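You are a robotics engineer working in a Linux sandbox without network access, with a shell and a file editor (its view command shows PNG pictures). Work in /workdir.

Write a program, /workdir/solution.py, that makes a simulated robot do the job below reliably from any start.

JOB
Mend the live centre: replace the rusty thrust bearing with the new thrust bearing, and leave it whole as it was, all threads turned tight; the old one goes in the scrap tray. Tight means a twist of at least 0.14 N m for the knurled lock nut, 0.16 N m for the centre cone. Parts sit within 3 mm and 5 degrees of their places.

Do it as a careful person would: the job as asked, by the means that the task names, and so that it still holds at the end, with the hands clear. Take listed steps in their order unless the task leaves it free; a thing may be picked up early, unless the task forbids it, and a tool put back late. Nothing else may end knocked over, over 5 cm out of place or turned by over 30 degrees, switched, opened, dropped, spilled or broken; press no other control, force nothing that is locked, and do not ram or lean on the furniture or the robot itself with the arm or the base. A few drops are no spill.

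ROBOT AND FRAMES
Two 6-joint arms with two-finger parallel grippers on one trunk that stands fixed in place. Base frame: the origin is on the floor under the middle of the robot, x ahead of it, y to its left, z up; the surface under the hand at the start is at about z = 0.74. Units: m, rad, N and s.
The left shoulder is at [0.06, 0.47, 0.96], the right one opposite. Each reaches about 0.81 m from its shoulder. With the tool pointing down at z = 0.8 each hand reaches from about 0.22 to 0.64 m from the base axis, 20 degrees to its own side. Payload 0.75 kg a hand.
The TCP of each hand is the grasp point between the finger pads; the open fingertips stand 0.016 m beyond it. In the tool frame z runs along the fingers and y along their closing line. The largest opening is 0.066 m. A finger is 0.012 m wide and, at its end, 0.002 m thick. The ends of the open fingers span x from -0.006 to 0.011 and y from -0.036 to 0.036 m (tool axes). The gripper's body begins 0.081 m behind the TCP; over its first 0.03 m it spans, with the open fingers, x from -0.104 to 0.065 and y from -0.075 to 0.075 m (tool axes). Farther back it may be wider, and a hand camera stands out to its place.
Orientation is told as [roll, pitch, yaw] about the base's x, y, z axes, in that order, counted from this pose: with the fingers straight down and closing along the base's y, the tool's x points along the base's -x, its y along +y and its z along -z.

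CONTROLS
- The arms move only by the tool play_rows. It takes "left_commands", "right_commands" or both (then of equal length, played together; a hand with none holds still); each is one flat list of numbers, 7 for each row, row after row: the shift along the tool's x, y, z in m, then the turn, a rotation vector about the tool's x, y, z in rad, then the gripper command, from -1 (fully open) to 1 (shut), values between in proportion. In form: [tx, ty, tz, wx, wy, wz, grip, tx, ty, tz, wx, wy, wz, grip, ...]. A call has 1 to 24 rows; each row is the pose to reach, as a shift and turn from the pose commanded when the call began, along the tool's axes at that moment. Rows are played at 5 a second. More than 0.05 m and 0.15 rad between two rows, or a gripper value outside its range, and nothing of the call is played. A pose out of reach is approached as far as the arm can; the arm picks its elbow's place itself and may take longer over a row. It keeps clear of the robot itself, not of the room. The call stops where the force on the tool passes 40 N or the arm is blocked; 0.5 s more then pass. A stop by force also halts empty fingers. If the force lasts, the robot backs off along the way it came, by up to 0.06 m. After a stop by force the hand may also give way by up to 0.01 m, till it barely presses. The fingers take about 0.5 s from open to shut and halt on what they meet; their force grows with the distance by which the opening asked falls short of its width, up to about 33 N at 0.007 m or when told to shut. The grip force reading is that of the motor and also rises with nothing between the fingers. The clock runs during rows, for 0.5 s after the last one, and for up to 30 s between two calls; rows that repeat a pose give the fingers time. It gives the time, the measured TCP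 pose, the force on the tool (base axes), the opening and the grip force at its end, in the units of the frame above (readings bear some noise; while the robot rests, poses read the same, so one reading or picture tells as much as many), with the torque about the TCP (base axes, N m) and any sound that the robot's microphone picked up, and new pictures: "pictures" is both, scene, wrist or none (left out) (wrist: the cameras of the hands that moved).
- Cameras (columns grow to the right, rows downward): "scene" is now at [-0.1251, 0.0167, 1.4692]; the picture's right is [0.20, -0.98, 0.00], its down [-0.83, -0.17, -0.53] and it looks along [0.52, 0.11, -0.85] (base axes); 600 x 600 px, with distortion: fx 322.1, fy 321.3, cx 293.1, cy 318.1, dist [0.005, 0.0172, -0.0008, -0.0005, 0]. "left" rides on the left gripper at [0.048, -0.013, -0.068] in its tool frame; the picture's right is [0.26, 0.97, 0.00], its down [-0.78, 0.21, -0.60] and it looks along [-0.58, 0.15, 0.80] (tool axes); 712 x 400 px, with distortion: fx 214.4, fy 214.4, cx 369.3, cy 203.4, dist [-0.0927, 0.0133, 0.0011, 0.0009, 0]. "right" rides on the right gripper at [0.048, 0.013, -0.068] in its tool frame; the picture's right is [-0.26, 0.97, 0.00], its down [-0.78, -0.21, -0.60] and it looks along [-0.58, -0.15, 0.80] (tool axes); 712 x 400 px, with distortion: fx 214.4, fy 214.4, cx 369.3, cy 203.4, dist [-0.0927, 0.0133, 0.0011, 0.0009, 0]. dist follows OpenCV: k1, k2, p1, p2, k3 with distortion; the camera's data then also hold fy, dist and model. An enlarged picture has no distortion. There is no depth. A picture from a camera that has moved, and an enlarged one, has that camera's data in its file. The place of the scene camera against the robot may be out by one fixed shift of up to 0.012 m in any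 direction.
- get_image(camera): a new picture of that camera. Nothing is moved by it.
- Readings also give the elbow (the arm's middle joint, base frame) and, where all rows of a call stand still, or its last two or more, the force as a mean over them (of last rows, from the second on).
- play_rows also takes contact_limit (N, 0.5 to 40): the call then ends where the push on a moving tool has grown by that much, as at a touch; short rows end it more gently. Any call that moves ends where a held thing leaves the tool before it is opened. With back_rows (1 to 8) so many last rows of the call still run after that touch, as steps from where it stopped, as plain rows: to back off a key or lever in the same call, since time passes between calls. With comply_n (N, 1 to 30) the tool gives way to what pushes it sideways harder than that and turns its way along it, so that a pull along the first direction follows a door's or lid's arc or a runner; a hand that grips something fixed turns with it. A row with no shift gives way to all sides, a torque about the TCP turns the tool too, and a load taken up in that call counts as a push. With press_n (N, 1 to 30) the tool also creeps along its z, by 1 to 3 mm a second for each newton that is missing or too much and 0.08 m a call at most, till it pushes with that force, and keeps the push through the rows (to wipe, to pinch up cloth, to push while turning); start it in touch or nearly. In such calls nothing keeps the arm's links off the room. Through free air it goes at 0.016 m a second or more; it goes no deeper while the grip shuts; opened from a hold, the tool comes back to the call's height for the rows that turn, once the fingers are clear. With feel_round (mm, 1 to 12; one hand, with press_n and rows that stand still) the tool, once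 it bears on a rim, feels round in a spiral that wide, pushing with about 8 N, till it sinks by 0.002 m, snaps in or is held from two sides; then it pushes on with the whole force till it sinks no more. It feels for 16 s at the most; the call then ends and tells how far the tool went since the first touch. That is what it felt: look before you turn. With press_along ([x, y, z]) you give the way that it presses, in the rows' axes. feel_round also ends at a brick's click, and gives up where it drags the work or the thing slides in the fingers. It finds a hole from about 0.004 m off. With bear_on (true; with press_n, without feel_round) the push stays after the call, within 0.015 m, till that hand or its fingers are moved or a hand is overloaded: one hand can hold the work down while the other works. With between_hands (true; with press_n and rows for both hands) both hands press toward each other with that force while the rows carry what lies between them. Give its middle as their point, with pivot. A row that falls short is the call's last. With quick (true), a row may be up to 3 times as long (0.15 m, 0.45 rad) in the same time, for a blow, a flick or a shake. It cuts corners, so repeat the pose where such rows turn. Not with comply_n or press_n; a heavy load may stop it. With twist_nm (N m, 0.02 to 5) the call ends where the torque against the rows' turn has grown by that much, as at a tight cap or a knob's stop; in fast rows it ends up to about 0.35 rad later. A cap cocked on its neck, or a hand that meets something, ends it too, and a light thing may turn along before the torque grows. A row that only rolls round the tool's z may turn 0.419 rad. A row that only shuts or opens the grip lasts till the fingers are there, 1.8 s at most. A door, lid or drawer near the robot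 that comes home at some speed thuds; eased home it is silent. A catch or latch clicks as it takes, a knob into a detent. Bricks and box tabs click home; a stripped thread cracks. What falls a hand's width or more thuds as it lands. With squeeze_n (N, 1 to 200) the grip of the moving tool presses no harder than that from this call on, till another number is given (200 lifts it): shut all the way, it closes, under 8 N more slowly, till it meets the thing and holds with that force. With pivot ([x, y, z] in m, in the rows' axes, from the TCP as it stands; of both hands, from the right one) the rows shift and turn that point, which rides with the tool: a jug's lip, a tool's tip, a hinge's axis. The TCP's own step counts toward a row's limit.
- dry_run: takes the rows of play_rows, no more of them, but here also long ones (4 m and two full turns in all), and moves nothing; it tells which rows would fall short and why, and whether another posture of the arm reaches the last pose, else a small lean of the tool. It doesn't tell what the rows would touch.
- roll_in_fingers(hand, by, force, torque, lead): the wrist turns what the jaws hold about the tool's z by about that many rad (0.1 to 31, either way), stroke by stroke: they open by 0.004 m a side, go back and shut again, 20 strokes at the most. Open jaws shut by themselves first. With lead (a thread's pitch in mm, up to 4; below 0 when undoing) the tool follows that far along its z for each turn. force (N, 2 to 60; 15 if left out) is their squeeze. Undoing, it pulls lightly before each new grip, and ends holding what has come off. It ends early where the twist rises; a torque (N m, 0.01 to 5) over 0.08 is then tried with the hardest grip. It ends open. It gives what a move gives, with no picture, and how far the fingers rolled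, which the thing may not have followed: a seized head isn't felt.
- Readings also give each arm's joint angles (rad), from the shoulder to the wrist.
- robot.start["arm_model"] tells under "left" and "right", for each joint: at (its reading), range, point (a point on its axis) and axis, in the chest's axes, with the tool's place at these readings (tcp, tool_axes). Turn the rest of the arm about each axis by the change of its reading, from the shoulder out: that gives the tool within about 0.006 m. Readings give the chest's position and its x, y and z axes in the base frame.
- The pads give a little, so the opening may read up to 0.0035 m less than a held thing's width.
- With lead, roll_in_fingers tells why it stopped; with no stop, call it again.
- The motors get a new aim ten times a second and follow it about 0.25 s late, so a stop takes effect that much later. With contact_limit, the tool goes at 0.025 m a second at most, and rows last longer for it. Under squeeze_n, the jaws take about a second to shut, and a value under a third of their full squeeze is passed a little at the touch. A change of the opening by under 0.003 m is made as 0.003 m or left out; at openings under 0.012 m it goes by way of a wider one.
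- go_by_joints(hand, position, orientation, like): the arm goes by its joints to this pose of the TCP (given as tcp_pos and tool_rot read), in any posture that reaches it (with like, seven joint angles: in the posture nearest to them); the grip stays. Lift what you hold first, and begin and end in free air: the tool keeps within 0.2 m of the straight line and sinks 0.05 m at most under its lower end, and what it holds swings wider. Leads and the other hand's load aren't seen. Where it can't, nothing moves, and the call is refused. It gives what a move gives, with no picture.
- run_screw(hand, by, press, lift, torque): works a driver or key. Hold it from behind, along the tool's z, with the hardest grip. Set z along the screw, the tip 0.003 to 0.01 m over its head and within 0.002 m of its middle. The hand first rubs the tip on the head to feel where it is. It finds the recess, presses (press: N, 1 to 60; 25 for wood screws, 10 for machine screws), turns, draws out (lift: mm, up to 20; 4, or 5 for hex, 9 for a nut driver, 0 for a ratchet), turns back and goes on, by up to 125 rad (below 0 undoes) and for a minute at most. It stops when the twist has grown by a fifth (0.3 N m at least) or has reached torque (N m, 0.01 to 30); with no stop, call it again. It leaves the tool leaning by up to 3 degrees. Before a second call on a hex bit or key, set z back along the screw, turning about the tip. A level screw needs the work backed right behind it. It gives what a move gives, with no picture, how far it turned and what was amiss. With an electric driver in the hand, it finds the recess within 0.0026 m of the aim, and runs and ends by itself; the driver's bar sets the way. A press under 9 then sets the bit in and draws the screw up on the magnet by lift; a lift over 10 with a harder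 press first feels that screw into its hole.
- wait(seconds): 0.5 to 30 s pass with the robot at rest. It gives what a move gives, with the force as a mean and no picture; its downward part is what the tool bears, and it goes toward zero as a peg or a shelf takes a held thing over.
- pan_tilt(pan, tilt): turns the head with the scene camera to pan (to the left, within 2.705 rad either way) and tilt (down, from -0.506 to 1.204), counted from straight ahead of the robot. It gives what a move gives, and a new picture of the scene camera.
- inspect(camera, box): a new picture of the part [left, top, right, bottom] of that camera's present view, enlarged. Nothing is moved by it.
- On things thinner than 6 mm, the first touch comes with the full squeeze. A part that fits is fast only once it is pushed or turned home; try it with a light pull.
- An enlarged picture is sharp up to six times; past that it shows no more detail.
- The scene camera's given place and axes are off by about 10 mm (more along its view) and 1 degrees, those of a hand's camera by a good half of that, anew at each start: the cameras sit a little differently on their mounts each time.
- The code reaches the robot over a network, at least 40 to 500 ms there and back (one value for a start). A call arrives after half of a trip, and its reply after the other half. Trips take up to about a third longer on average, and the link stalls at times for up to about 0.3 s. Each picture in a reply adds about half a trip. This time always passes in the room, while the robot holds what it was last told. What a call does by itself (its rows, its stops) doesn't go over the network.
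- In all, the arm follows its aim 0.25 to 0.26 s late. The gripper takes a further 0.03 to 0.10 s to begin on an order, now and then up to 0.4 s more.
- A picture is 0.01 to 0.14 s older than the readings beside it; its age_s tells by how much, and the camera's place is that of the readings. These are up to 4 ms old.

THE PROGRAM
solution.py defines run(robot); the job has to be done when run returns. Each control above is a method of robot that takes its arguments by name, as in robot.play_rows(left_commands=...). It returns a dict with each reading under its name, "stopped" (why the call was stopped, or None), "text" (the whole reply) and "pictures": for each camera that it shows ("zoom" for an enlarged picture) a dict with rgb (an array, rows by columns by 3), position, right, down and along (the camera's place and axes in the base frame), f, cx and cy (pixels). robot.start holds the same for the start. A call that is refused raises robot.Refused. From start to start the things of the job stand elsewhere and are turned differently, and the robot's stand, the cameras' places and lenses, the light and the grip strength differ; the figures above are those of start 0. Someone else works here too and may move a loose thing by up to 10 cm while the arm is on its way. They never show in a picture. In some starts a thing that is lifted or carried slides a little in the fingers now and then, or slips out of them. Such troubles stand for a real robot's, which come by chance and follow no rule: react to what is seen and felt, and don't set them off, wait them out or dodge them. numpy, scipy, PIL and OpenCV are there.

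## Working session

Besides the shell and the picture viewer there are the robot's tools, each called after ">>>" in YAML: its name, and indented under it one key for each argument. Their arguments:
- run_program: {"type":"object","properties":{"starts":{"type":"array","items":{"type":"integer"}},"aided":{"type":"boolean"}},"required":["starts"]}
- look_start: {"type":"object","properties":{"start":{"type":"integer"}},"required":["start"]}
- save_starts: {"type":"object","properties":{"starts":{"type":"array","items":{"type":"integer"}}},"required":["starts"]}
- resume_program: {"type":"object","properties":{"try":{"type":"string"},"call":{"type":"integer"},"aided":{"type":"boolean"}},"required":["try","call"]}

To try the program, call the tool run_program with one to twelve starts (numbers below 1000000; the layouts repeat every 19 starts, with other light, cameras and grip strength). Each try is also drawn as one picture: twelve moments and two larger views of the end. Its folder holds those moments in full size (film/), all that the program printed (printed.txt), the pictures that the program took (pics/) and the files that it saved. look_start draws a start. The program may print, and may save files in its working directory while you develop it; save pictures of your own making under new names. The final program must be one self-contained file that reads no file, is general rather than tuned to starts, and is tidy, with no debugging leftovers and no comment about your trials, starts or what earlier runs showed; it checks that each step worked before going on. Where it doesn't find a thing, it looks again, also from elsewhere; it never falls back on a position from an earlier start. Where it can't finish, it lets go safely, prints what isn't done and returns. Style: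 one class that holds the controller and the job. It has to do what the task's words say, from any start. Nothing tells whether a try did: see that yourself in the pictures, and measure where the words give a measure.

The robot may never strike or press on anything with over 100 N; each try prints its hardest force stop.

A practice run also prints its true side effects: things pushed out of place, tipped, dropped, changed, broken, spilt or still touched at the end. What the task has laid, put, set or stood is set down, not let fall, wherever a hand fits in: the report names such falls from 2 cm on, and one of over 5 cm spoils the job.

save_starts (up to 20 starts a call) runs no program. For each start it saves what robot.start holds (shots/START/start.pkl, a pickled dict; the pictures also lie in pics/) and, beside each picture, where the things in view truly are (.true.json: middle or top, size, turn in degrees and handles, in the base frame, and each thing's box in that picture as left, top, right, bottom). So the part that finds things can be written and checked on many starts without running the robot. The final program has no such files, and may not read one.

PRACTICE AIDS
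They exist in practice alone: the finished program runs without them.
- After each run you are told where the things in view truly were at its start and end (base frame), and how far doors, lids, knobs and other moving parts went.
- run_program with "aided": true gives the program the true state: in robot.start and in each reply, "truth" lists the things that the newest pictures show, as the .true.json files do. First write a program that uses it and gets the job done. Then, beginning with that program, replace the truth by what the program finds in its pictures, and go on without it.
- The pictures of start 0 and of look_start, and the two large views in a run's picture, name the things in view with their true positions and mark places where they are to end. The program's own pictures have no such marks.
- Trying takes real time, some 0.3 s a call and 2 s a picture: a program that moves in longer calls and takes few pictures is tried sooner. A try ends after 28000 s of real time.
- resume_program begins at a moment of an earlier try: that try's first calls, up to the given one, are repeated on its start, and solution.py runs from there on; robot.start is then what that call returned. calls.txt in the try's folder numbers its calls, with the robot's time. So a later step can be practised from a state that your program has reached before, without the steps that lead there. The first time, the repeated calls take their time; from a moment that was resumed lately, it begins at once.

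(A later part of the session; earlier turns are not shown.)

View /tmp/m1.png

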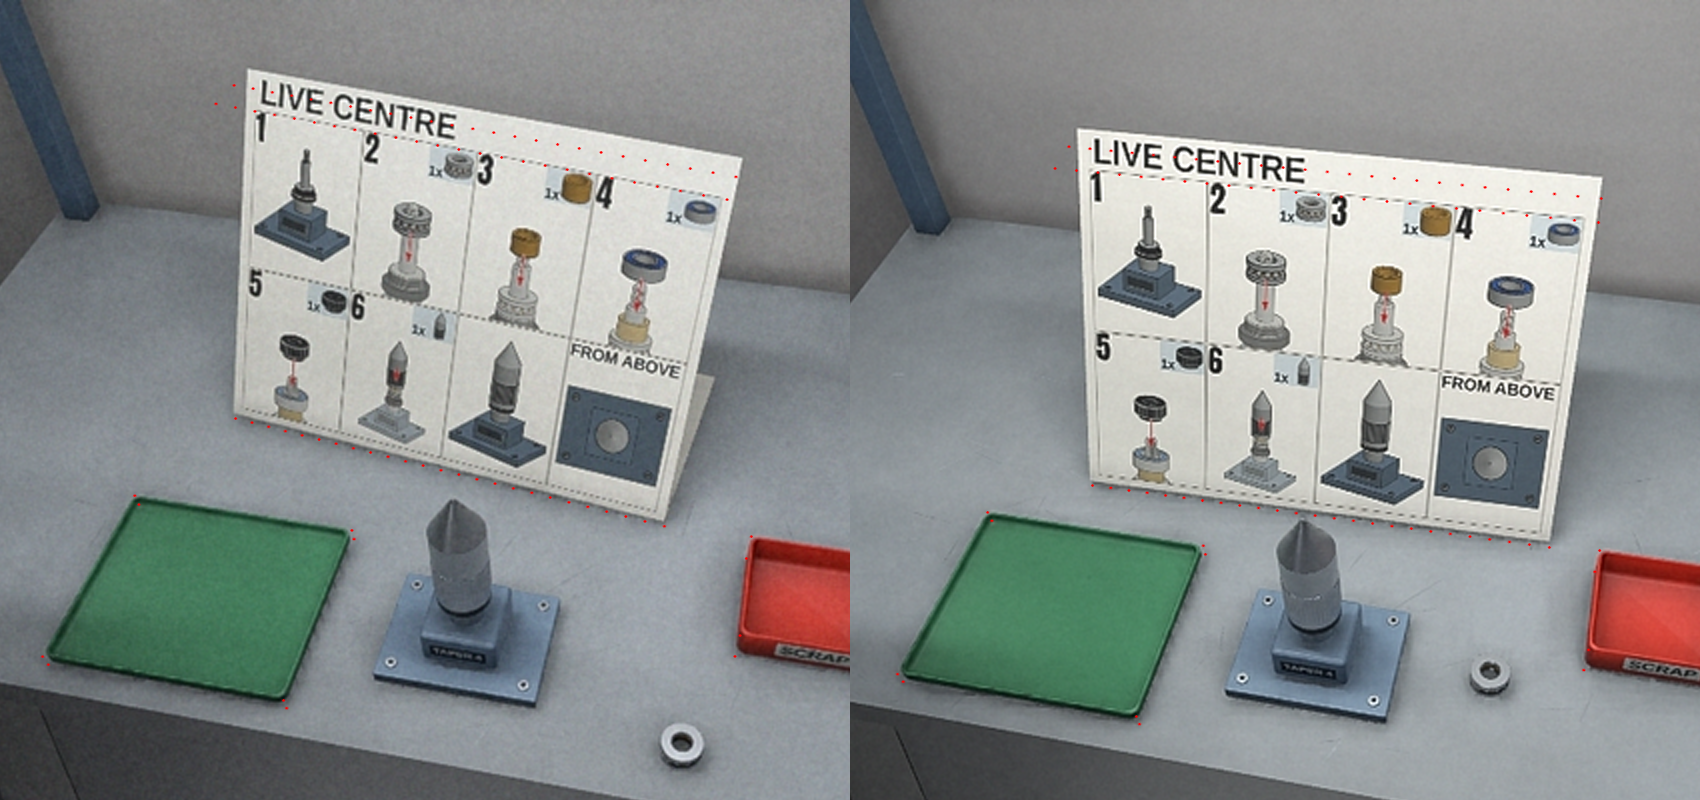

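```bash
cd /workdir; ls dev runs | head -80; cat dev/core.py
```

```text
dev:
base.py
cam.py
core.py
e1.py
e10.py
e11.py
e12.py
e13.py
e14.py
e2.py
e3.py
e4.py
e5.py
e6.py
e7.py
e8.py
e9.py
fr.py
hooks.py
kin.py
mk.sh
mont.py
off.py
res.py
rims.py

runs:
002_start0
003_start0
004_start0
005_start0
006_start0
007_start0
007_start12
007_start2
007_start5
008_start0
009_start0
009_start14
009_start3
010_start0
010_start14
011_start0
012_start0
012_start1
012_start2
012_start3
012_start4
012_start5
012_start6
012_start7
012_start8
012_start9
013_start10
013_start11
013_start12
013_start13
013_start14
013_start15
013_start16
013_start17
013_start18
014_start0
015_start0
016_start0
017_start0
018_start0
019_start0
020_start0
"""Replace the thrust bearing of a live centre."""
import itertools
from collections import namedtuple
from types import SimpleNamespace

import cv2
import numpy as np
from scipy import ndimage
from scipy.optimize import least_squares
from scipy.spatial.transform import Rotation

UP = np.array([0.0, 0.0, 1.0])
FINGERS_DOWN = np.diag([-1.0, 1.0, -1.0])
JOINTS = [0, 1, 3, 4, 5, 6]
FULL_OPENING = 0.066
FINGERTIP = 0.016
TABLE = 0.74
SCREWS = np.array([[x, y, 0.015] for x in (-0.038, 0.038) for y in (-0.053, 0.053)])
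MOUNT_SPREAD = np.array([0.006] * 3 + [0.008] * 3)
PLAY_SPREAD = np.array([0.003, 0.0015, 0.0015, 0.005, 0.005, 0.005])
SLACK = np.array([0.003, 0.013, 0.009, 0.002, 0.004, 0.005])
HOP = np.array([0.005, -0.012, -0.016, 0.004, 0.028, 0.008])

# Turned parts. seat: height of the underside when fitted; hold: height of the grasp point over the underside;
# point: length of the conical top; warmth: range of log(red / blue); rims: radius and height of the visible edges.
Part = namedtuple('Part', 'name radius bore height point seat hold warmth rims')
THRUST_RIMS = ((0.0158, 0.015), (0.0077, 0.0146), (0.016, 0.001), (0.0073, 0.002))
NEW = Part('new thrust bearing', 0.016, 0.0073, 0.015, 0, 0.8235, 0.0185, (-0.45, 0.35), THRUST_RIMS)
RUSTY = Part('rusty thrust bearing', 0.016, 0.0073, 0.015, 0, 0.8235, 0.0185, (0.35, 3), THRUST_RIMS)
SPACER = Part('brass spacer', 0.0115, 0.0073, 0.014, 0, 0.8385, 0.0185, (0.3, 3),
              ((0.0115, 0.0136), (0.0076, 0.0138), (0.0115, 0.001), (0.0073, 0.002)))
BALL = Part('sealed ball bearing', 0.016, 0.0073, 0.011, 0, 0.8525, 0.018, (-3, -0.3),
            ((0.0159, 0.0107), (0.014, 0.0106), (0.0099, 0.011), (0.0077, 0.0106), (0.016, 0.0005), (0.0074, 0.0014)))
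NUT = Part('knurled lock nut', 0.0132, 0.0054, 0.015, 0, 0.8635, 0.0185, (-0.45, 0.45),
           ((0.0132, 0.015), (0.0054, 0.0142), (0.0137, 0.004), (0.0058, 0.001)))
CONE = Part('centre cone', 0.0209, 0, 0.104, 0.032, 0.813, 0.036, (-0.6, 0.6),
            ((0.0207, 0.0004), (0.0207, 0.0415), (0.0209, 0.0718)))


def turn(vector):
    return cv2.Rodrigues(np.asarray(vector, float))[0]


def turn_vector(matrix):
    return Rotation.from_matrix(matrix).as_rotvec()


def frame(position=(0, 0, 0), axes=np.eye(3)):
    pose = np.eye(4)
    pose[:3, :3], pose[:3, 3] = axes, position
    return pose


def nudge(pose, twist):
    """The pose shifted, and turned about its own origin, along the outer axes."""
    return frame(pose[:3, 3] + twist[:3], turn(twist[3:]) @ pose[:3, :3])


def apply(pose, points):
    return np.asarray(points) @ pose[:3, :3].T + pose[:3, 3]


def inverse(pose):
    return frame(-pose[:3, 3] @ pose[:3, :3], pose[:3, :3].T)


def upright(position, yaw=0.0, lean=0.0):
    """A tool pose with level closing line; a positive lean points the fingers away from the camera's side."""
    return frame(position, turn(UP * yaw) @ turn([0, -lean, 0]) @ FINGERS_DOWN)


def camera_pose(picture):
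    u, _, v = np.linalg.svd(np.array([picture['right'], picture['down'], picture['along']]).T)
    return frame(picture['position'], u @ v)


def project(view, points, pose=None):
    local = apply(inverse(view.pose if pose is None else pose), points)
    return local[..., :2] / np.maximum(local[..., 2:], 1e-3) * view.f + view.centre


def sample(image, pixels):
    flat = pixels.reshape(-1, 2)
    out = [ndimage.map_coordinates(layer, flat.T[::-1], order=1, cval=np.nan)
           for layer in np.atleast_3d(image).transpose(2, 0, 1)]
    return np.stack(out, -1).reshape(pixels.shape[:-1] + image.shape[2:])


def normals(view, points, tangents, pose=None):
    pixels = project(view, points, pose)
    along = project(view, points + 1e-4 * tangents, pose) - pixels
    along /= np.linalg.norm(along, axis=-1, keepdims=True) + 1e-12
    return pixels, along[..., ::-1] * [-1, 1]


def top_view(view, centre, half, step):
    """The picture laid onto the level plane through centre; columns run along x, rows along y."""
    ticks = np.arange(-int(half / step), int(half / step) + 1) * step
    points = np.stack(np.meshgrid(ticks, ticks, [0.0]), -1)[:, :, 0] + centre
    pixels = project(view, points).astype(np.float32)
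    return cv2.remap(view.rgb, pixels, None, cv2.INTER_CUBIC), points


def part_outline(part, eye):
    """Points and directions of the edges of a part that are seen from eye, all in the part's frame."""
    facing = np.arctan2(eye[1], eye[0])
    points, tangents = [], []
    for radius, height in part.rims:
        angles = facing + np.linspace(-np.pi, np.pi, int(16 + radius * 1500), endpoint=False)
        points.append(np.c_[radius * np.cos(angles), radius * np.sin(angles), np.full_like(angles, height)])
        tangents.append(np.c_[-np.sin(angles), np.cos(angles), 0 * angles])
    heights = np.arange(0.003, part.height - part.point - 0.001, 0.004)
    for side in (-1, 1):
        angle = facing + side * np.arccos(min(part.radius / np.hypot(*eye[:2]), 1))
        points.append(np.outer(heights, UP) + part.radius * np.array([np.cos(angle), np.sin(angle), 0]))
        tangents.append(np.tile(UP, (len(heights), 1)))
    points, tangents = np.concatenate(points), np.concatenate(tangents)
    rays = (eye - points) / np.linalg.norm(eye - points, axis=1, keepdims=True)
    path = points + rays * np.geomspace(0.001, 0.08, 30)[:, None, None]
    radius, height = np.hypot(path[..., 0], path[..., 1]), path[..., 2]
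    wall = part.radius * np.minimum(1, (part.height - height) / (part.point + 1e-6))
    hidden = ((radius < wall - 0.0005) & (radius > part.bore + 0.0003) & (height > 0)).any(0)
    return points[~hidden], tangents[~hidden]


def edge_field(view, blur):
    """Products of the colour gradients, scaled so that faint and strong edges count much alike."""
    level = cv2.GaussianBlur(np.log(view.rgb.astype(np.float32) + 14), (0, 0), blur)
    down, right = (blur * slope for slope in np.gradient(level, axis=(0, 1)))
    field = np.dstack([(right * right).mean(2), (right * down).mean(2), (down * down).mean(2)])
    size = 2 * int(1.5 * blur + 1) + 1
    strongest = cv2.blur(cv2.dilate(np.sqrt(field[..., 0] + field[..., 2]), np.ones((size, size))), (size, size))
    return field / (strongest[..., None] + 0.02) ** 2


def fit_part(view, part, pose, span, finest=0.0002):
    """The pose within span (a twist) at which the part's outline best meets the picture's edges, and its score."""
    lever = np.r_[1, 1, 1, [0.6 * part.height + 0.006] * 3]
    free = np.asarray(span) > 0
    pixel = np.linalg.norm(view.pose[:3, 3] - apply(pose, UP * part.height / 2)) / view.f
    step = max(0.001, 1.3 * pixel)
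    counts = np.ceil(np.asarray(span) * lever / step).astype(int)
    while True:
        twists = np.stack(np.meshgrid(*[np.arange(-n, n + 1) for n in counts]), -1).reshape(-1, 6) * step / lever
        points, tangents = part_outline(part, apply(inverse(pose), view.pose[:3, 3]))
        points = apply(pose, points)
        x, y = normals(view, points, tangents @ pose[:3, :3].T)[1].T
        pivot = apply(pose, UP * part.height / 2)
        pixels = project(view, points + twists[:, None, :3] + np.cross(twists[:, None, 3:], points - pivot))
        field = cv2.remap(edge_field(view, max(0.55 * step / pixel, 0.9)), pixels.astype(np.float32), None, cv2.INTER_LINEAR)
        across = field[..., 0] * x * x + 2 * field[..., 1] * x * y + field[..., 2] * y * y
        along = field[..., 0] + field[..., 2] - across
        scores = (np.sqrt(np.abs(across)) - np.sqrt(np.abs(along))).mean(1)
        best = twists[scores.argmax()]
        pose = nudge(pose, np.r_[best[:3] + np.cross(best[3:], pose[:3, 3] - pivot), best[3:]])
        if step < finest:
            return pose, scores.max()
        step, counts = step / 2, 3 * free if free.sum() < 4 else 2 * free


class Unfinished(Exception):
    """A step of the job could not be done."""


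class LiveCentreRepair:
    def __init__(self, robot):
        self.robot = robot
        self.state = robot.start
        self.model = robot.start['arm_model']
        self.lenses = {name: dict(picture, size=picture['rgb'].shape[1::-1], rgb=None)
                       for name, picture in robot.start['pictures'].items()}
        hands = ('left', 'right')
        self.reading = {hand: self.read_pose(hand) for hand in hands}
        self.nominal_mount = {hand: inverse(self.reading[hand]) @ camera_pose(self.lenses[hand]) for hand in hands}
        self.mount_error = {hand: np.zeros(6) for hand in hands}
        self.joint_error = {hand: np.zeros(6) for hand in hands}
        self.play = {hand: np.zeros(6) for hand in hands}
        self.side = {hand: np.zeros(6) for hand in hands}
        self.grip = {hand: -1.0 for hand in hands}
        self.scene_error = np.zeros(6)
        self.plate = None

    # ---------------------------------------------------------------- arm model

    def call(self, control, **arguments):
        reply = getattr(self.robot, control)(**arguments)
        if 'left_tcp_pos' in reply:
            self.state = reply
            self.reading = {hand: self.read_pose(hand) for hand in self.reading}
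        return reply

    def read_pose(self, hand):
        axes = Rotation.from_euler('xyz', self.state[hand + '_tool_rot']).as_matrix() @ FINGERS_DOWN
        return frame(self.state[hand + '_tcp_pos'], axes)

    def jacobian(self, hand):
        model, angles = self.model[hand], self.state[hand + '_joint angles']
        chain = frame(self.state['chest position'], np.array(self.state['chest axes']).T)
        columns = []
        for joint in JOINTS:
            axis, point = np.array(model['axis'][joint]), np.array(model['point'][joint])
            direction = chain[:3, :3] @ axis
            columns.append(np.r_[np.cross(direction, self.reading[hand][:3, 3] - apply(chain, point)), direction])
            rotation = turn(axis * (angles[joint] - model['at'][joint]))
            chain = chain @ frame(point - rotation @ point, rotation)
        return np.array(columns).T

    def tool(self, hand):
        """Best estimate of where the tool truly is."""
        return nudge(self.reading[hand], self.jacobian(hand) @ (self.joint_error[hand] + self.play[hand]))

    def mount(self, hand, error=None):
        return nudge(self.nominal_mount[hand], self.mount_error[hand] if error is None else error)

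    def opening(self, hand):
        return self.state[hand + '_gripper_width']

    # ---------------------------------------------------------------- motion

    def rows(self, hand, steps, **options):
        """Play twists (base axes, from the present pose) as rows."""
        axes = self.tool(hand)[:3, :3]
        commands = [float(value) for step in steps for value in (*step[:3] @ axes, *step[3:] @ axes, self.grip[hand])]
        return self.call('play_rows', **{hand + '_commands': commands}, **options)

    def sides(self, hand, twist):
        """The side of its friction band on which each joint's command lies after this twist."""
        jacobian = self.jacobian(hand)
        joints = np.linalg.solve(jacobian.T @ jacobian + 1e-5 * np.eye(6), jacobian.T @ twist)
        return self.side[hand] + (np.sign(joints) - self.side[hand]) * np.minimum(np.abs(joints) / 0.003, 1)

    def take_slack(self, hand, twist):
        """The extra command that overcomes the joints' friction ahead of this twist."""
        before, self.side[hand] = self.side[hand], self.sides(hand, twist)
        return self.jacobian(hand) @ (SLACK * (self.side[hand] - before))

    def shift(self, hand, by, spin=(0, 0, 0), step=0.025, **options):
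        twist = np.r_[by, spin].astype(float)
        count = int(np.ceil(max(np.linalg.norm(twist[:3]) / step, np.linalg.norm(twist[3:]) / 0.09, 1))) + 1
        calls = -(-count // 23)
        share = np.linspace(0, 1, -(-count // calls) + 1)
        share = share * share * (3 - 2 * share)
        for _ in range(calls):
            slack = self.take_slack(hand, twist)
            if 'contact_limit' in options and np.linalg.norm(slack[:3]) > 0.002:
                self.rows(hand, [0.8 * slack])
                slack *= 0.2
            reply = self.rows(hand, slack + np.outer(share, twist / calls), **options)
            if reply['stopped']:
                self.side[hand] = np.zeros(6)
                break
            self.side[hand] = self.sides(hand, twist)
        return reply

    def offset(self, hand, goal):
        tool = self.tool(hand)
        return np.r_[goal[:3, 3] - tool[:3, 3], turn_vector(goal[:3, :3] @ tool[:3, :3].T)]

    def move(self, hand, goal, **options):
        twist = self.offset(hand, goal)
        return self.shift(hand, twist[:3], twist[3:], **options)

    def hop(self, hand, twist):
        """Correct the pose by way of a small rise, so that each joint's friction always ends on the same side."""
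        if np.linalg.norm(twist[:3]) > 0.025 or np.linalg.norm(twist[3:]) > 0.12:
            return self.shift(hand, twist[:3], twist[3:])
        rise = self.jacobian(hand) @ HOP
        top = twist + rise + self.take_slack(hand, twist + rise)
        end = top - rise + self.take_slack(hand, -rise)
        return self.rows(hand, [0.5 * top, top, top] + [end + rise * share ** 2 for share in np.linspace(1, 0, 8)])

    def set_opening(self, hand, width, squeeze=200):
        self.grip[hand] = float(np.clip(1 - 2 * width / FULL_OPENING, -1, 1))
        return self.rows(hand, [np.zeros(6)] * 2, squeeze_n=squeeze)

    # ---------------------------------------------------------------- cameras

    def look(self, camera, points, margin=8):
        """An enlarged picture that holds the given points."""
        lens = self.lenses[camera]
        if camera == 'scene':
            pose = nudge(camera_pose(lens), self.scene_error)
        else:
            pose = self.tool(camera) @ self.mount(camera)
        local = apply(inverse(pose), points)
        flat = np.clip(local[:, :2] / np.maximum(local[:, 2:], 1e-3), -2, 2)
        radius = np.minimum((flat ** 2).sum(1, keepdims=True), 4)
        k1, k2 = lens.get('dist', (0, 0))[:2]
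        pixels = flat * (1 + k1 * radius + k2 * radius ** 2) * lens['f'] + [lens['cx'], lens['cy']]
        size = np.array(lens['size'])
        half = np.minimum(np.maximum(np.ptp(pixels, axis=0) / 2 + margin, size / 12), size / 2)
        middle = np.clip((pixels.min(0) + pixels.max(0)) / 2, half, size - half)
        box = [int(round(value)) for value in (*(middle - half), *(middle + half))]
        picture = self.call('inspect', camera=camera, box=box)['pictures']['zoom']
        view = SimpleNamespace(camera=camera, rgb=picture['rgb'], f=picture['f'],
                               centre=np.array([picture['cx'], picture['cy']]))
        if camera == 'scene':
            view.reading = camera_pose(picture)
            view.pose = nudge(view.reading, self.scene_error)
        else:
            view.reading = self.reading[camera] = camera_pose(picture) @ inverse(self.nominal_mount[camera])
            view.jacobian = self.jacobian(camera)
            view.pose = self.tool(camera) @ self.mount(camera)
        return view

    @staticmethod
    def finger_outline(opening):
        """Points and directions of the fingertips' edges as a hand camera sees them, in the tool frame."""
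        points, tangents = [], []
        for side in (-1, 1):
            near = np.array([0.0084, side * opening / 2, FINGERTIP])
            far = np.array([-0.0017, side * opening / 2, FINGERTIP])
            outer = near + [0, side * 0.0015, 0]
            for start, end in ((outer + 0.014 * np.array([0.195, side * 0.451, -1]), outer), (near, far),
                               (far, far + 0.014 * np.array([-0.361, side * 0.101, -1]))):
                points += [start + share * (end - start) for share in np.linspace(0.12, 0.88, 9)]
                tangents += [side * (end - start) / np.linalg.norm(end - start)] * 9
        return np.array(points), np.array(tangents)

    def calibrate_mount(self, hand):
        """Find how the hand's camera sits on its mount, from the outline of the fingers."""
        shots = []
        for width in (0.02, FULL_OPENING):
            self.set_opening(hand, width)
            points, tangents = self.finger_outline(self.opening(hand))
            view = self.look(hand, apply(self.tool(hand), self.finger_outline(0.06)[0]), margin=32)
            grey = np.log(view.rgb.astype(np.float32).mean(2) + 20)
            shots.append((view, grey, points, tangents))
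        grid = np.stack(np.meshgrid(*[np.linspace(-0.018, 0.018, 25)] * 3), -1).reshape(-1, 3)
        contrast = 0
        for view, grey, points, tangents in shots:
            _, across = normals(view, points, tangents, self.nominal_mount[hand])
            pixels = project(view, points - grid[:, None], self.nominal_mount[hand])
            soft = cv2.GaussianBlur(grey, (0, 0), 3)
            contrast = contrast + np.nan_to_num(sample(soft, pixels + 5 * across) - sample(soft, pixels - 5 * across)).mean(1)
        error = np.r_[grid[contrast.argmax()], 0, 0, 0]
        for reach in (10, 5, 3):
            edges = []
            for view, grey, points, tangents in shots:
                pixels, across = normals(view, points, tangents, self.mount(hand, error))
                ticks = np.arange(-reach, reach + 0.1, 0.25)
                profile = sample(np.exp(grey), pixels[:, None] + ticks[:, None] * across[:, None])
                slope = np.nan_to_num(ndimage.gaussian_filter1d(profile, 3, axis=1, order=1, mode='nearest'))
                seen = slope.max(1) > 1.5
                edges.append((view, points[seen], (pixels + ticks[slope.argmax(1), None] * across)[seen], across[seen]))

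            def misfit(error):
                return np.concatenate([((project(view, points, self.mount(hand, error)) - found) * across).sum(1)
                                       for view, points, found, across in edges])

            error = least_squares(lambda e: np.r_[misfit(e) / 0.7, e / MOUNT_SPREAD], error,
                                  loss='soft_l1', x_scale=MOUNT_SPREAD).x
        self.mount_error[hand] = error
        self.dbg('mount', hand, error[:3] * 1e3, np.degrees(error[3:]), (np.abs(misfit(error)) < 1).sum())
        return (np.abs(misfit(error)) < 1).sum() > 60

    @staticmethod
    def screw_heads(view, centre, half=0.11):
        """Places, on the level of centre, of whole bright screw heads with a dark socket."""
        step = 0.0003
        image, points = top_view(view, centre, half, step)
        grey = cv2.GaussianBlur(image.astype(np.float32).mean(2), (0, 0), 1.2)
        level = np.log(grey + 12)
        ring = np.zeros((23, 23), np.uint8)
        cv2.circle(ring, (11, 11), 10, 1)
        response = cv2.GaussianBlur(cv2.erode(level, ring) - level, (0, 0), 1.0)
        rows, columns = np.nonzero((response == cv2.dilate(response, np.ones((15, 15)))) & (response > 0.3))
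        y, x = np.mgrid[-15:16, -15:16]
        radius = np.hypot(x, y)
        heads = []
        for place in np.c_[columns, rows].astype(float):
            for _ in range(3):
                patch = cv2.getRectSubPix(grey, (31, 31), tuple(place))
                rim = patch[(radius > 9.5) & (radius < 12.5)]
                dark, bright = patch[radius < 2].mean(), np.median(rim)
                weight = np.clip((0.65 - (patch - dark) / max(bright - dark, 1)) / 0.4, 0, 1) * (radius < 10) + 1e-9
                place += [(weight * x).sum() / weight.sum(), (weight * y).sum() / weight.sum()]
            if np.percentile(rim, 3) > dark + 0.62 * (bright - dark) and 25 < weight.sum() < 200:
                heads.append(points[0, 0] + np.r_[place * step, 0])
        return np.reshape(heads, (-1, 3))

    def match_screws(self, view, slack):
        """Note in the view which screws of the base plate it shows, and where."""
        expected = apply(self.plate, SCREWS)
        heads = self.screw_heads(view, expected.mean(0), 0.075 + slack)
        best = (0, 0, [], [])
        for head, screw in itertools.product(heads, expected):
            apart = np.linalg.norm(head - screw)
            if apart < slack:
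                gaps = np.linalg.norm(expected[:, None] + head - screw - heads, axis=2)
                which = np.nonzero(gaps.min(1) < 0.002 + slack / 6)[0]
                if (len(which), -apart) > best[:2]:
                    best = (len(which), -apart, which, heads[gaps.argmin(1)[which]])
        view.screws = SCREWS[best[2]]
        view.pixels = project(view, np.reshape(best[3], (-1, 3)))
        return best[0]

    def look_at_plate(self, camera, slack=0.012):
        corners = apply(self.plate, SCREWS + np.sign(SCREWS) * [slack + 0.006, slack + 0.006, 0])
        view = self.look(camera, corners, margin=2)
        self.match_screws(view, slack)
        return view

    def screw_misfit(self, view, plate, joints, mount):
        pose = nudge(view.reading, view.jacobian @ joints) @ mount
        return (project(view, apply(plate, view.screws), pose) - view.pixels).ravel() / 0.2

    def calibrate_joints(self, hand, views, move_plate):
        """Fit the joints' offsets, and the mount once more, to several views of the plate's screws."""
        first = self.mount_error[hand]
        spread = np.r_[[0.0004] * 3, [0.004] * 3, [0.02] * 6, [0.02 if move_plate else 1e-5] * 3,
                       np.tile(PLAY_SPREAD, len(views))]
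        lever = np.array([0, 0, FINGERTIP]) - self.mount(hand)[:3, 3]

        def unpack(x):
            x = x * spread
            mount_error = first + np.r_[x[:3] - np.cross(x[3:6], lever), x[3:6]]
            return mount_error, x[6:12], nudge(self.plate, np.r_[x[12:14], 0, 0, 0, x[14]]), x[15:].reshape(-1, 6)

        def misfit(x):
            mount_error, joints, plate, plays = unpack(x)
            mount = self.mount(hand, mount_error)
            return np.concatenate([self.screw_misfit(view, plate, joints + play, mount)
                                   for view, play in zip(views, plays)] + [x])

        fit = least_squares(misfit, np.zeros(len(spread)), loss='soft_l1', f_scale=2, max_nfev=30)
        self.mount_error[hand], self.joint_error[hand], self.plate, plays = unpack(fit.x)
        self.play[hand] = plays[-1]
        self.dbg('joints', hand, self.mount_error[hand][:3] * 1e3, np.degrees(self.mount_error[hand][3:]), np.degrees(self.joint_error[hand]), self.plate[:3, 3], turn_vector(self.plate[:3, :3])[2], fit.cost, [len(v.screws) for v in views])

    def locate(self, hand):
        """Take up the joints' present play from a view of the plate."""
        view = self.look_at_plate(hand)
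        if len(view.screws):
            mount = self.mount(hand)
            spread = np.r_[PLAY_SPREAD[0], 0.004, 0.004, 1.5 * PLAY_SPREAD[3:]]
            fit = least_squares(lambda x: np.r_[self.screw_misfit(view, self.plate, self.joint_error[hand] + x * spread, mount), x],
                                self.play[hand] / spread, loss='soft_l1', f_scale=2)
            self.play[hand] = fit.x * spread
            view.pose = self.tool(hand) @ mount
            self.dbg('  locate', len(view.screws), np.degrees(self.play[hand]).round(2), round(fit.cost, 1))
        return view

    def align(self, hand, goal, tolerance=0.0005, tries=5):
        """Bring the tool to a pose near the spindle, judged by the plate's screws."""
        for attempt in range(tries + 1):
            self.locate(hand)
            twist = self.offset(hand, goal)
            self.dbg('  align', (twist[:3] * 1e3).round(1), np.degrees(twist[3:]).round(1))
            if attempt and np.linalg.norm(twist[:2]) < tolerance and abs(twist[2]) < 0.0012 and np.linalg.norm(twist[3:5]) < 0.012:
                return True
            if attempt < tries:
                self.hop(hand, twist)
        return np.linalg.norm(twist[:2]) < 3 * tolerance

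    def spin(self, hand, angle, rise=0.0, pace=0.35, **options):
        """Turn the tool about its own axis; positive is clockwise seen from above."""
        count = int(np.ceil(abs(angle) / pace))
        commands = [float(value) for k in range(1, count + 1)
                    for value in (0, 0, -rise * k / count, 0, 0, angle * k / count, self.grip[hand])]
        return self.call('play_rows', **{hand + '_commands': commands}, **options)

    # ---------------------------------------------------------------- handling parts

    def look_at_part(self, camera, part, pose, span):
        reach = part.radius + max(span[:2]) + 0.004
        corners = itertools.product((-reach, reach), (-reach, reach), (0, part.height - part.point))
        view = self.look(camera, apply(pose, list(corners)))
        return fit_part(view, part, pose, span)

    def measure_hold(self, hand, part, guess):
        """The pose of the held part in the tool frame."""
        tool = self.tool(hand)
        corners = itertools.product((-0.024, 0.024), (-0.024, 0.024), (-0.004, part.height - part.point))
        view = self.look(hand, apply(tool @ guess, list(corners)))
        view.pose = self.mount(hand)
        hold, score = fit_part(view, part, guess, [0.006, 0.0005, 0.008, 0, 0, 0])
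        self.dbg('  hold', part.name, (hold[:3, 3] * 1e3).round(1), round(score, 2))
        return hold

    def grasp_pose(self, part, place, yaw, lean=0.0):
        tool = upright(place + UP * part.hold, yaw, lean)
        return nudge(tool, np.r_[-0.002 * tool[:3, 0], 0, 0, 0])

    def pick(self, hand, part, place, yaw, lean=0.0):
        self.set_opening(hand, 2 * part.radius + 0.018)
        above = max(0.03, part.height - part.hold + 0.025)
        self.move(hand, self.grasp_pose(part, place + UP * above, yaw, lean))
        pose, score = self.look_at_part(hand, part, frame(place), [0.02, 0.02, 0, 0, 0, 0])
        self.dbg('  pick', ((pose[:3, 3] - place) * 1e3).round(1), round(score, 2))
        self.hop(hand, self.offset(hand, self.grasp_pose(part, pose[:3, 3] + UP * above, yaw, lean)))
        self.move(hand, self.grasp_pose(part, pose[:3, 3] + UP * 0.003, yaw, lean), step=0.008)
        for attempt in range(4):
            pose, score = self.look_at_part(hand, part, pose, [0.004, 0.004, 0.003, 0, 0, 0])
            twist = self.offset(hand, self.grasp_pose(part, pose[:3, 3], yaw, lean))
            self.dbg('  pick', ((pose[:3, 3] - place) * 1e3).round(1), round(score, 2), (twist[:3] * 1e3).round(1))
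            if attempt == 3 or np.abs(twist[:3]).max() < 0.0012:
                break
            self.hop(hand, twist)
        self.set_opening(hand, 0)
        hold = inverse(self.tool(hand)) @ pose
        hold[1, 3] = 0
        return hold

    def dbg(self, *a):
        print(*a)
```

```bash
cd /workdir; cat dev/hooks.py dev/mk.sh dev/res.py dev/off.py; cat dev/e5.py
```

```text
# ---- dev only
import pickle
np.set_printoptions(precision=4, suppress=True, linewidth=170)
class Tap:
    def __init__(s, robot):
        s._r = robot; s.start = robot.start; s.Refused = robot.Refused; s.log = []; s.n = 0; s.truth = {}; s.job = None
        s.rec('start', {}, robot.start)
    def rec(s, name, kw, r):
        d = {k: v for k, v in r.items() if k != 'pictures'}
        d['cams'] = {c: {k: v for k, v in p.items() if k != 'rgb'} for c, p in (r.get('pictures') or {}).items()}
        if s.job is not None: d['job'] = pickle.loads(pickle.dumps(s.snapshot()))
        s.log.append((s.n, name, kw, d))
        for t in r.get('truth') or []:
            if 'centre' in t: s.truth[t['name']] = t
    def snapshot(s):
        return {k: v for k, v in s.job.__dict__.items() if k not in ('robot', 'state', 'views', 'dbg')}
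    def save(s):
        pickle.dump(s.log, open('log.pkl', 'wb'))
    def __getattr__(s, name):
        def f(**kw):
            r = getattr(s._r, name)(**kw); s.n += 1; s.rec(name, kw, r)
            if r.get('stopped'): print(s.n, name, 'STOPPED', str(r['stopped'])[:110])
            return r
        return f
def show(j, tag='', h='left'):
    l = j.state; T = j.tool(h)
    print(j.robot.n, tag, 't', l['t'], T[:3, 3], np.degrees(Rotation.from_matrix(T[:3, :3] @ FINGERS_DOWN).as_euler('xyz')).round(1), 'F', l[h + '_force'], 'Tz', l[h + '_ft_torque'][2], 'w', l[h + '_gripper_width'], l[h + '_finger_force'])
def tr(j, name):
    t = j.robot.truth.get(name)
    if t: print('     truth', name, t['centre'], t['yaw'], t['tilt'])
    return t

def main(robot, go):
    tap = Tap(robot)
    if 'SNAP' in globals():
        import base64
        j = LiveCentreRepair.__new__(LiveCentreRepair); j.__dict__.update(pickle.loads(base64.b64decode(SNAP))); j.robot = tap
        j.state = j.__dict__.pop('full_state'); tap.n = j.__dict__.pop('n0'); tap.truth.update(j.__dict__.pop('truth0')); tap.log[0] = (tap.n,) + tap.log[0][1:]
        j.reading = {h: j.read_pose(h) for h in j.reading}
        j.__dict__.setdefault('side', {h: np.zeros(6) for h in j.reading})
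    else: j = LiveCentreRepair(tap)
    tap.job = j
    try: go(j, tap)
    finally: tap.save()
def run(robot): main(robot, go)
#!/bin/bash
cat /workdir/dev/core.py /workdir/dev/hooks.py "$1" > /workdir/solution.py
#!/usr/bin/env python3
# res.py try call exp.py : build solution.py that resumes with the job state at that call
import sys,pickle,base64
run,call,exp=sys.argv[1],int(sys.argv[2]),sys.argv[3]
L=pickle.load(open(f'/workdir/runs/{run}/log.pkl','rb'))
nxt=[e for e in L if e[0]==call+1] or [L[-1]]; cur=[e for e in L if e[0]==call][0]
snap=dict(nxt[0][3]['job']); snap['grip']=cur[3]['job']['grip']
snap['full_state']={k:v for k,v in [e for e in L if e[0]<=call and 'left_tcp_pos' in e[3]][-1][3].items() if k not in('job','cams')}
snap['n0']=call; snap['truth0']={t['name']:t for e in L if e[0]<=call for t in (e[3].get('truth') or []) if 'centre' in t}
if 'model' not in snap:
    snap['model']=L[0][3]['arm_model']; snap['lenses']={k:dict(v,size=(600,600) if k=='scene' else (712,400)) for k,v in L[0][3]['cams'].items()}
src=open('/workdir/dev/core.py').read()+open('/workdir/dev/hooks.py').read()+open(exp).read()+f'\nSNAP={base64.b64encode(pickle.dumps(snap))!r}\n'
open('/workdir/solution.py','w').write(src)
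import sys,pickle,importlib.util,numpy as np,cv2
sys.path.insert(0,'/workdir/dev')
import cam
from core import *
import core
np.set_printoptions(precision=4,suppress=True,linewidth=170)
def views(run):
    L=cam.runlog('/workdir/runs/'+run); out={}; truth={}
    for k,(n,name,kw,d,p,last) in enumerate(L):
        for t in d.get('truth') or []:
            if 'centre' in t: truth[t['name']]=t
        if name!='inspect' or not p: continue
        def make(k=k,d=d,p=p,last=last,kw=kw,truth=dict(truth)):
            j=LiveCentreRepair.__new__(LiveCentreRepair); j.__dict__.update(L[min(k+1,len(L)-1)][3]['job']); j.state=last; j.model=L[0][3].get('arm_model') or j.model
            j.reading={h:j.read_pose(h) for h in ('left','right')}
            pic=cam.load(p['zoom']); pic.update(d['cams']['zoom']); c=kw['camera']
            v=SimpleNamespace(camera=c,rgb=pic['rgb'],f=pic['f'],centre=np.array([pic['cx'],pic['cy']]),file=p['zoom'],truth=truth)
            if c=='scene': v.reading=camera_pose(pic); v.pose=nudge(v.reading,j.scene_error)
            else:
                v.reading=j.reading[c]=camera_pose(pic)@inverse(j.nominal_mount[c]); v.jacobian=j.jacobian(c); v.pose=j.tool(c)@j.mount(c)
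            return j,v
        out[n]=make
    return out
def draw(v,curves,scale=1,gain=1.0,col=(255,0,0)):
    im=np.clip(255*(v.rgb/255.)**(1/gain),0,255).astype('u1'); im=cv2.resize(im,None,fx=scale,fy=scale,interpolation=cv2.INTER_CUBIC)
    for c in curves:
        for q in (project(v,np.reshape(c,(-1,3)))+0.5)*scale-0.5:
            if np.isfinite(q).all() and abs(q).max()<1e4: cv2.circle(im,(int(round(q[0]*16)),int(round(q[1]*16))),12,col,-1,cv2.LINE_AA,4)
    return im
def circ(pose,r,h,n=48):
    a=np.arange(n)*2*np.pi/n; return apply(pose,np.c_[r*np.cos(a),r*np.sin(a),a*0+h])
def sheet(ims,cols,f):
    H=max(i.shape[0] for i in ims); W=max(i.shape[1] for i in ims); M=np.zeros((H*-(-len(ims)//cols),W*cols,3),'u1')
    for k,i in enumerate(ims): M[k//cols*H:k//cols*H+i.shape[0],k%cols*W:k%cols*W+i.shape[1]]=i
    cv2.imwrite(f,M[...,::-1])
def run(robot):
    tap = Tap(robot); j = tap.job = LiveCentreRepair(tap)
    try: go(j, tap)
    finally: tap.save()
def go(j, tap):
    h = 'left'
    c = np.array(tap.truth['centre cone']['centre']); j.plate = frame([c[0], c[1], TABLE])
    j.move('right', upright([0.3, -0.35, 1.05]))
    j.move(h, upright([c[0] - 0.04, c[1], 0.98]))
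    j.calibrate_mount(h)
    views = []
    for d, yaw, lean in (((-0.04, 0, 0.98), 0, 0), ((-0.03, 0.04, 0.97), -1.0, 0), ((0, 0.03, 0.955), -2.2, 0), ((-0.06, 0.06, 0.96), -0.8, 0.25), ((-0.03, -0.02, 0.96), 0.9, 0), ((-0.03, 0, 0.95), 0, 0)):
        j.move(h, upright([c[0] + d[0], c[1] + d[1], d[2]], yaw, lean)); views.append(j.look_at_plate(h, 0.035))
    j.calibrate_joints(h, views, False)
    def at(z, x=0.0): return upright([c[0] + x, c[1], z])
    def pic(name):
        j.look('scene', [c + [0.04, 0.04, 0.06], c - [0.04, 0.04, 0.06]]); return tr(j, name)
    def hand_pic():
        j.look(h, apply(j.tool(h), [[0.025, 0.028, 0.025], [-0.022, -0.028, 0], [-0.022, 0.028, 0], [0.025, -0.028, 0.025]]))
    def unscrew(name, strokes, w):
        j.spin(h, 2.6)
        for k in range(strokes):
            j.set_opening(h, 0); show(j, 'shut')
            if k == 0:
                for i in range(6): j.spin(h, -0.08); show(j, 'break')
                j.spin(h, -4.0)
            else: j.spin(h, -4.48, rise=0.001)
            show(j, 'turned')
            z = j.tool(h)[2, 3]
            j.shift(h, UP * 0.03, step=0.004); show(j, 'pull'); pic(name)
            if j.tool(h)[2, 3] > z + 0.008: j.spin(h, 1.88); return
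            j.shift(h, -UP * 0.03, step=0.01)
            j.set_opening(h, w); show(j, 'open'); j.spin(h, 4.48)
            if k % 2: j.align(h, frame([c[0], c[1], z], upright(c, -2.6)[:3, :3]), tries=1)
    def park(name, dx, dy, bottom, top):
        j.shift(h, UP * (top - j.tool(h)[2, 3]), step=0.006); show(j, 'lifted'); hand_pic(); j.locate(h); tr(j, name)
        j.move(h, upright([c[0] + dx, c[1] + dy, top])); j.move(h, upright([c[0] + dx, c[1] + dy, 0.744 + bottom + 0.02])); show(j, 'over'); hand_pic(); tr(j, name)
        j.shift(h, -UP * 0.04, step=0.003, contact_limit=5); show(j, 'down')
        j.set_opening(h, 0.06); j.shift(h, UP * 0.04)
        j.look(h, [[c[0] + dx + a, c[1] + dy + b, 0.75] for a in (-.04, .04) for b in (-.04, .04)]); tr(j, name)
        j.shift(h, UP * (0.92 - j.tool(h)[2, 3]))
    j.move(h, at(0.93)); j.align(h, at(0.93), tries=1); j.move(h, at(0.855), step=0.01); j.align(h, at(0.853))
    unscrew('centre cone', 9, 0.06)
    park('centre cone', 0.045, 0.29, 0.04, 0.93)
    j.move(h, at(0.915)); j.align(h, at(0.915, 0.001), tries=1); j.set_opening(h, 0.048); j.move(h, at(0.884, 0.001), step=0.01); j.align(h, at(0.8825, 0.001)); hand_pic()
    unscrew('knurled lock nut', 14, 0.045)
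    park('knurled lock nut', -0.05, 0.18, 0.019, 0.92)
    for name, zb, dx in (('sealed ball bearing', 0.8525, 0), ('brass spacer', 0.8385, 0.05), ('rusty thrust bearing', 0.8235, -0.05)):
        j.move(h, at(0.915, 0.002)); j.set_opening(h, 0.05); j.align(h, at(0.915, 0.002), tries=1); pic(name); j.move(h, at(zb + 0.02, 0.002), step=0.01); j.align(h, at(zb + 0.0185, 0.002)); hand_pic()
        j.set_opening(h, 0, 20); show(j, 'shut'); hand_pic(); tr(j, name)
        park(name, dx, 0.18 if name[0] != 'r' else 0.25, 0.0185, 0.92)
    j.move(h, at(0.915)); j.locate(h); pic('x')
    j.move(h, upright([c[0] - 0.09, c[1], 0.86], 0, 0.7)); j.locate(h); j.look(h, [c + [0.02, 0.03, 0.02], c - [0.02, 0.03, 0.07]])
    j.move(h, at(0.93, -0.05))
```

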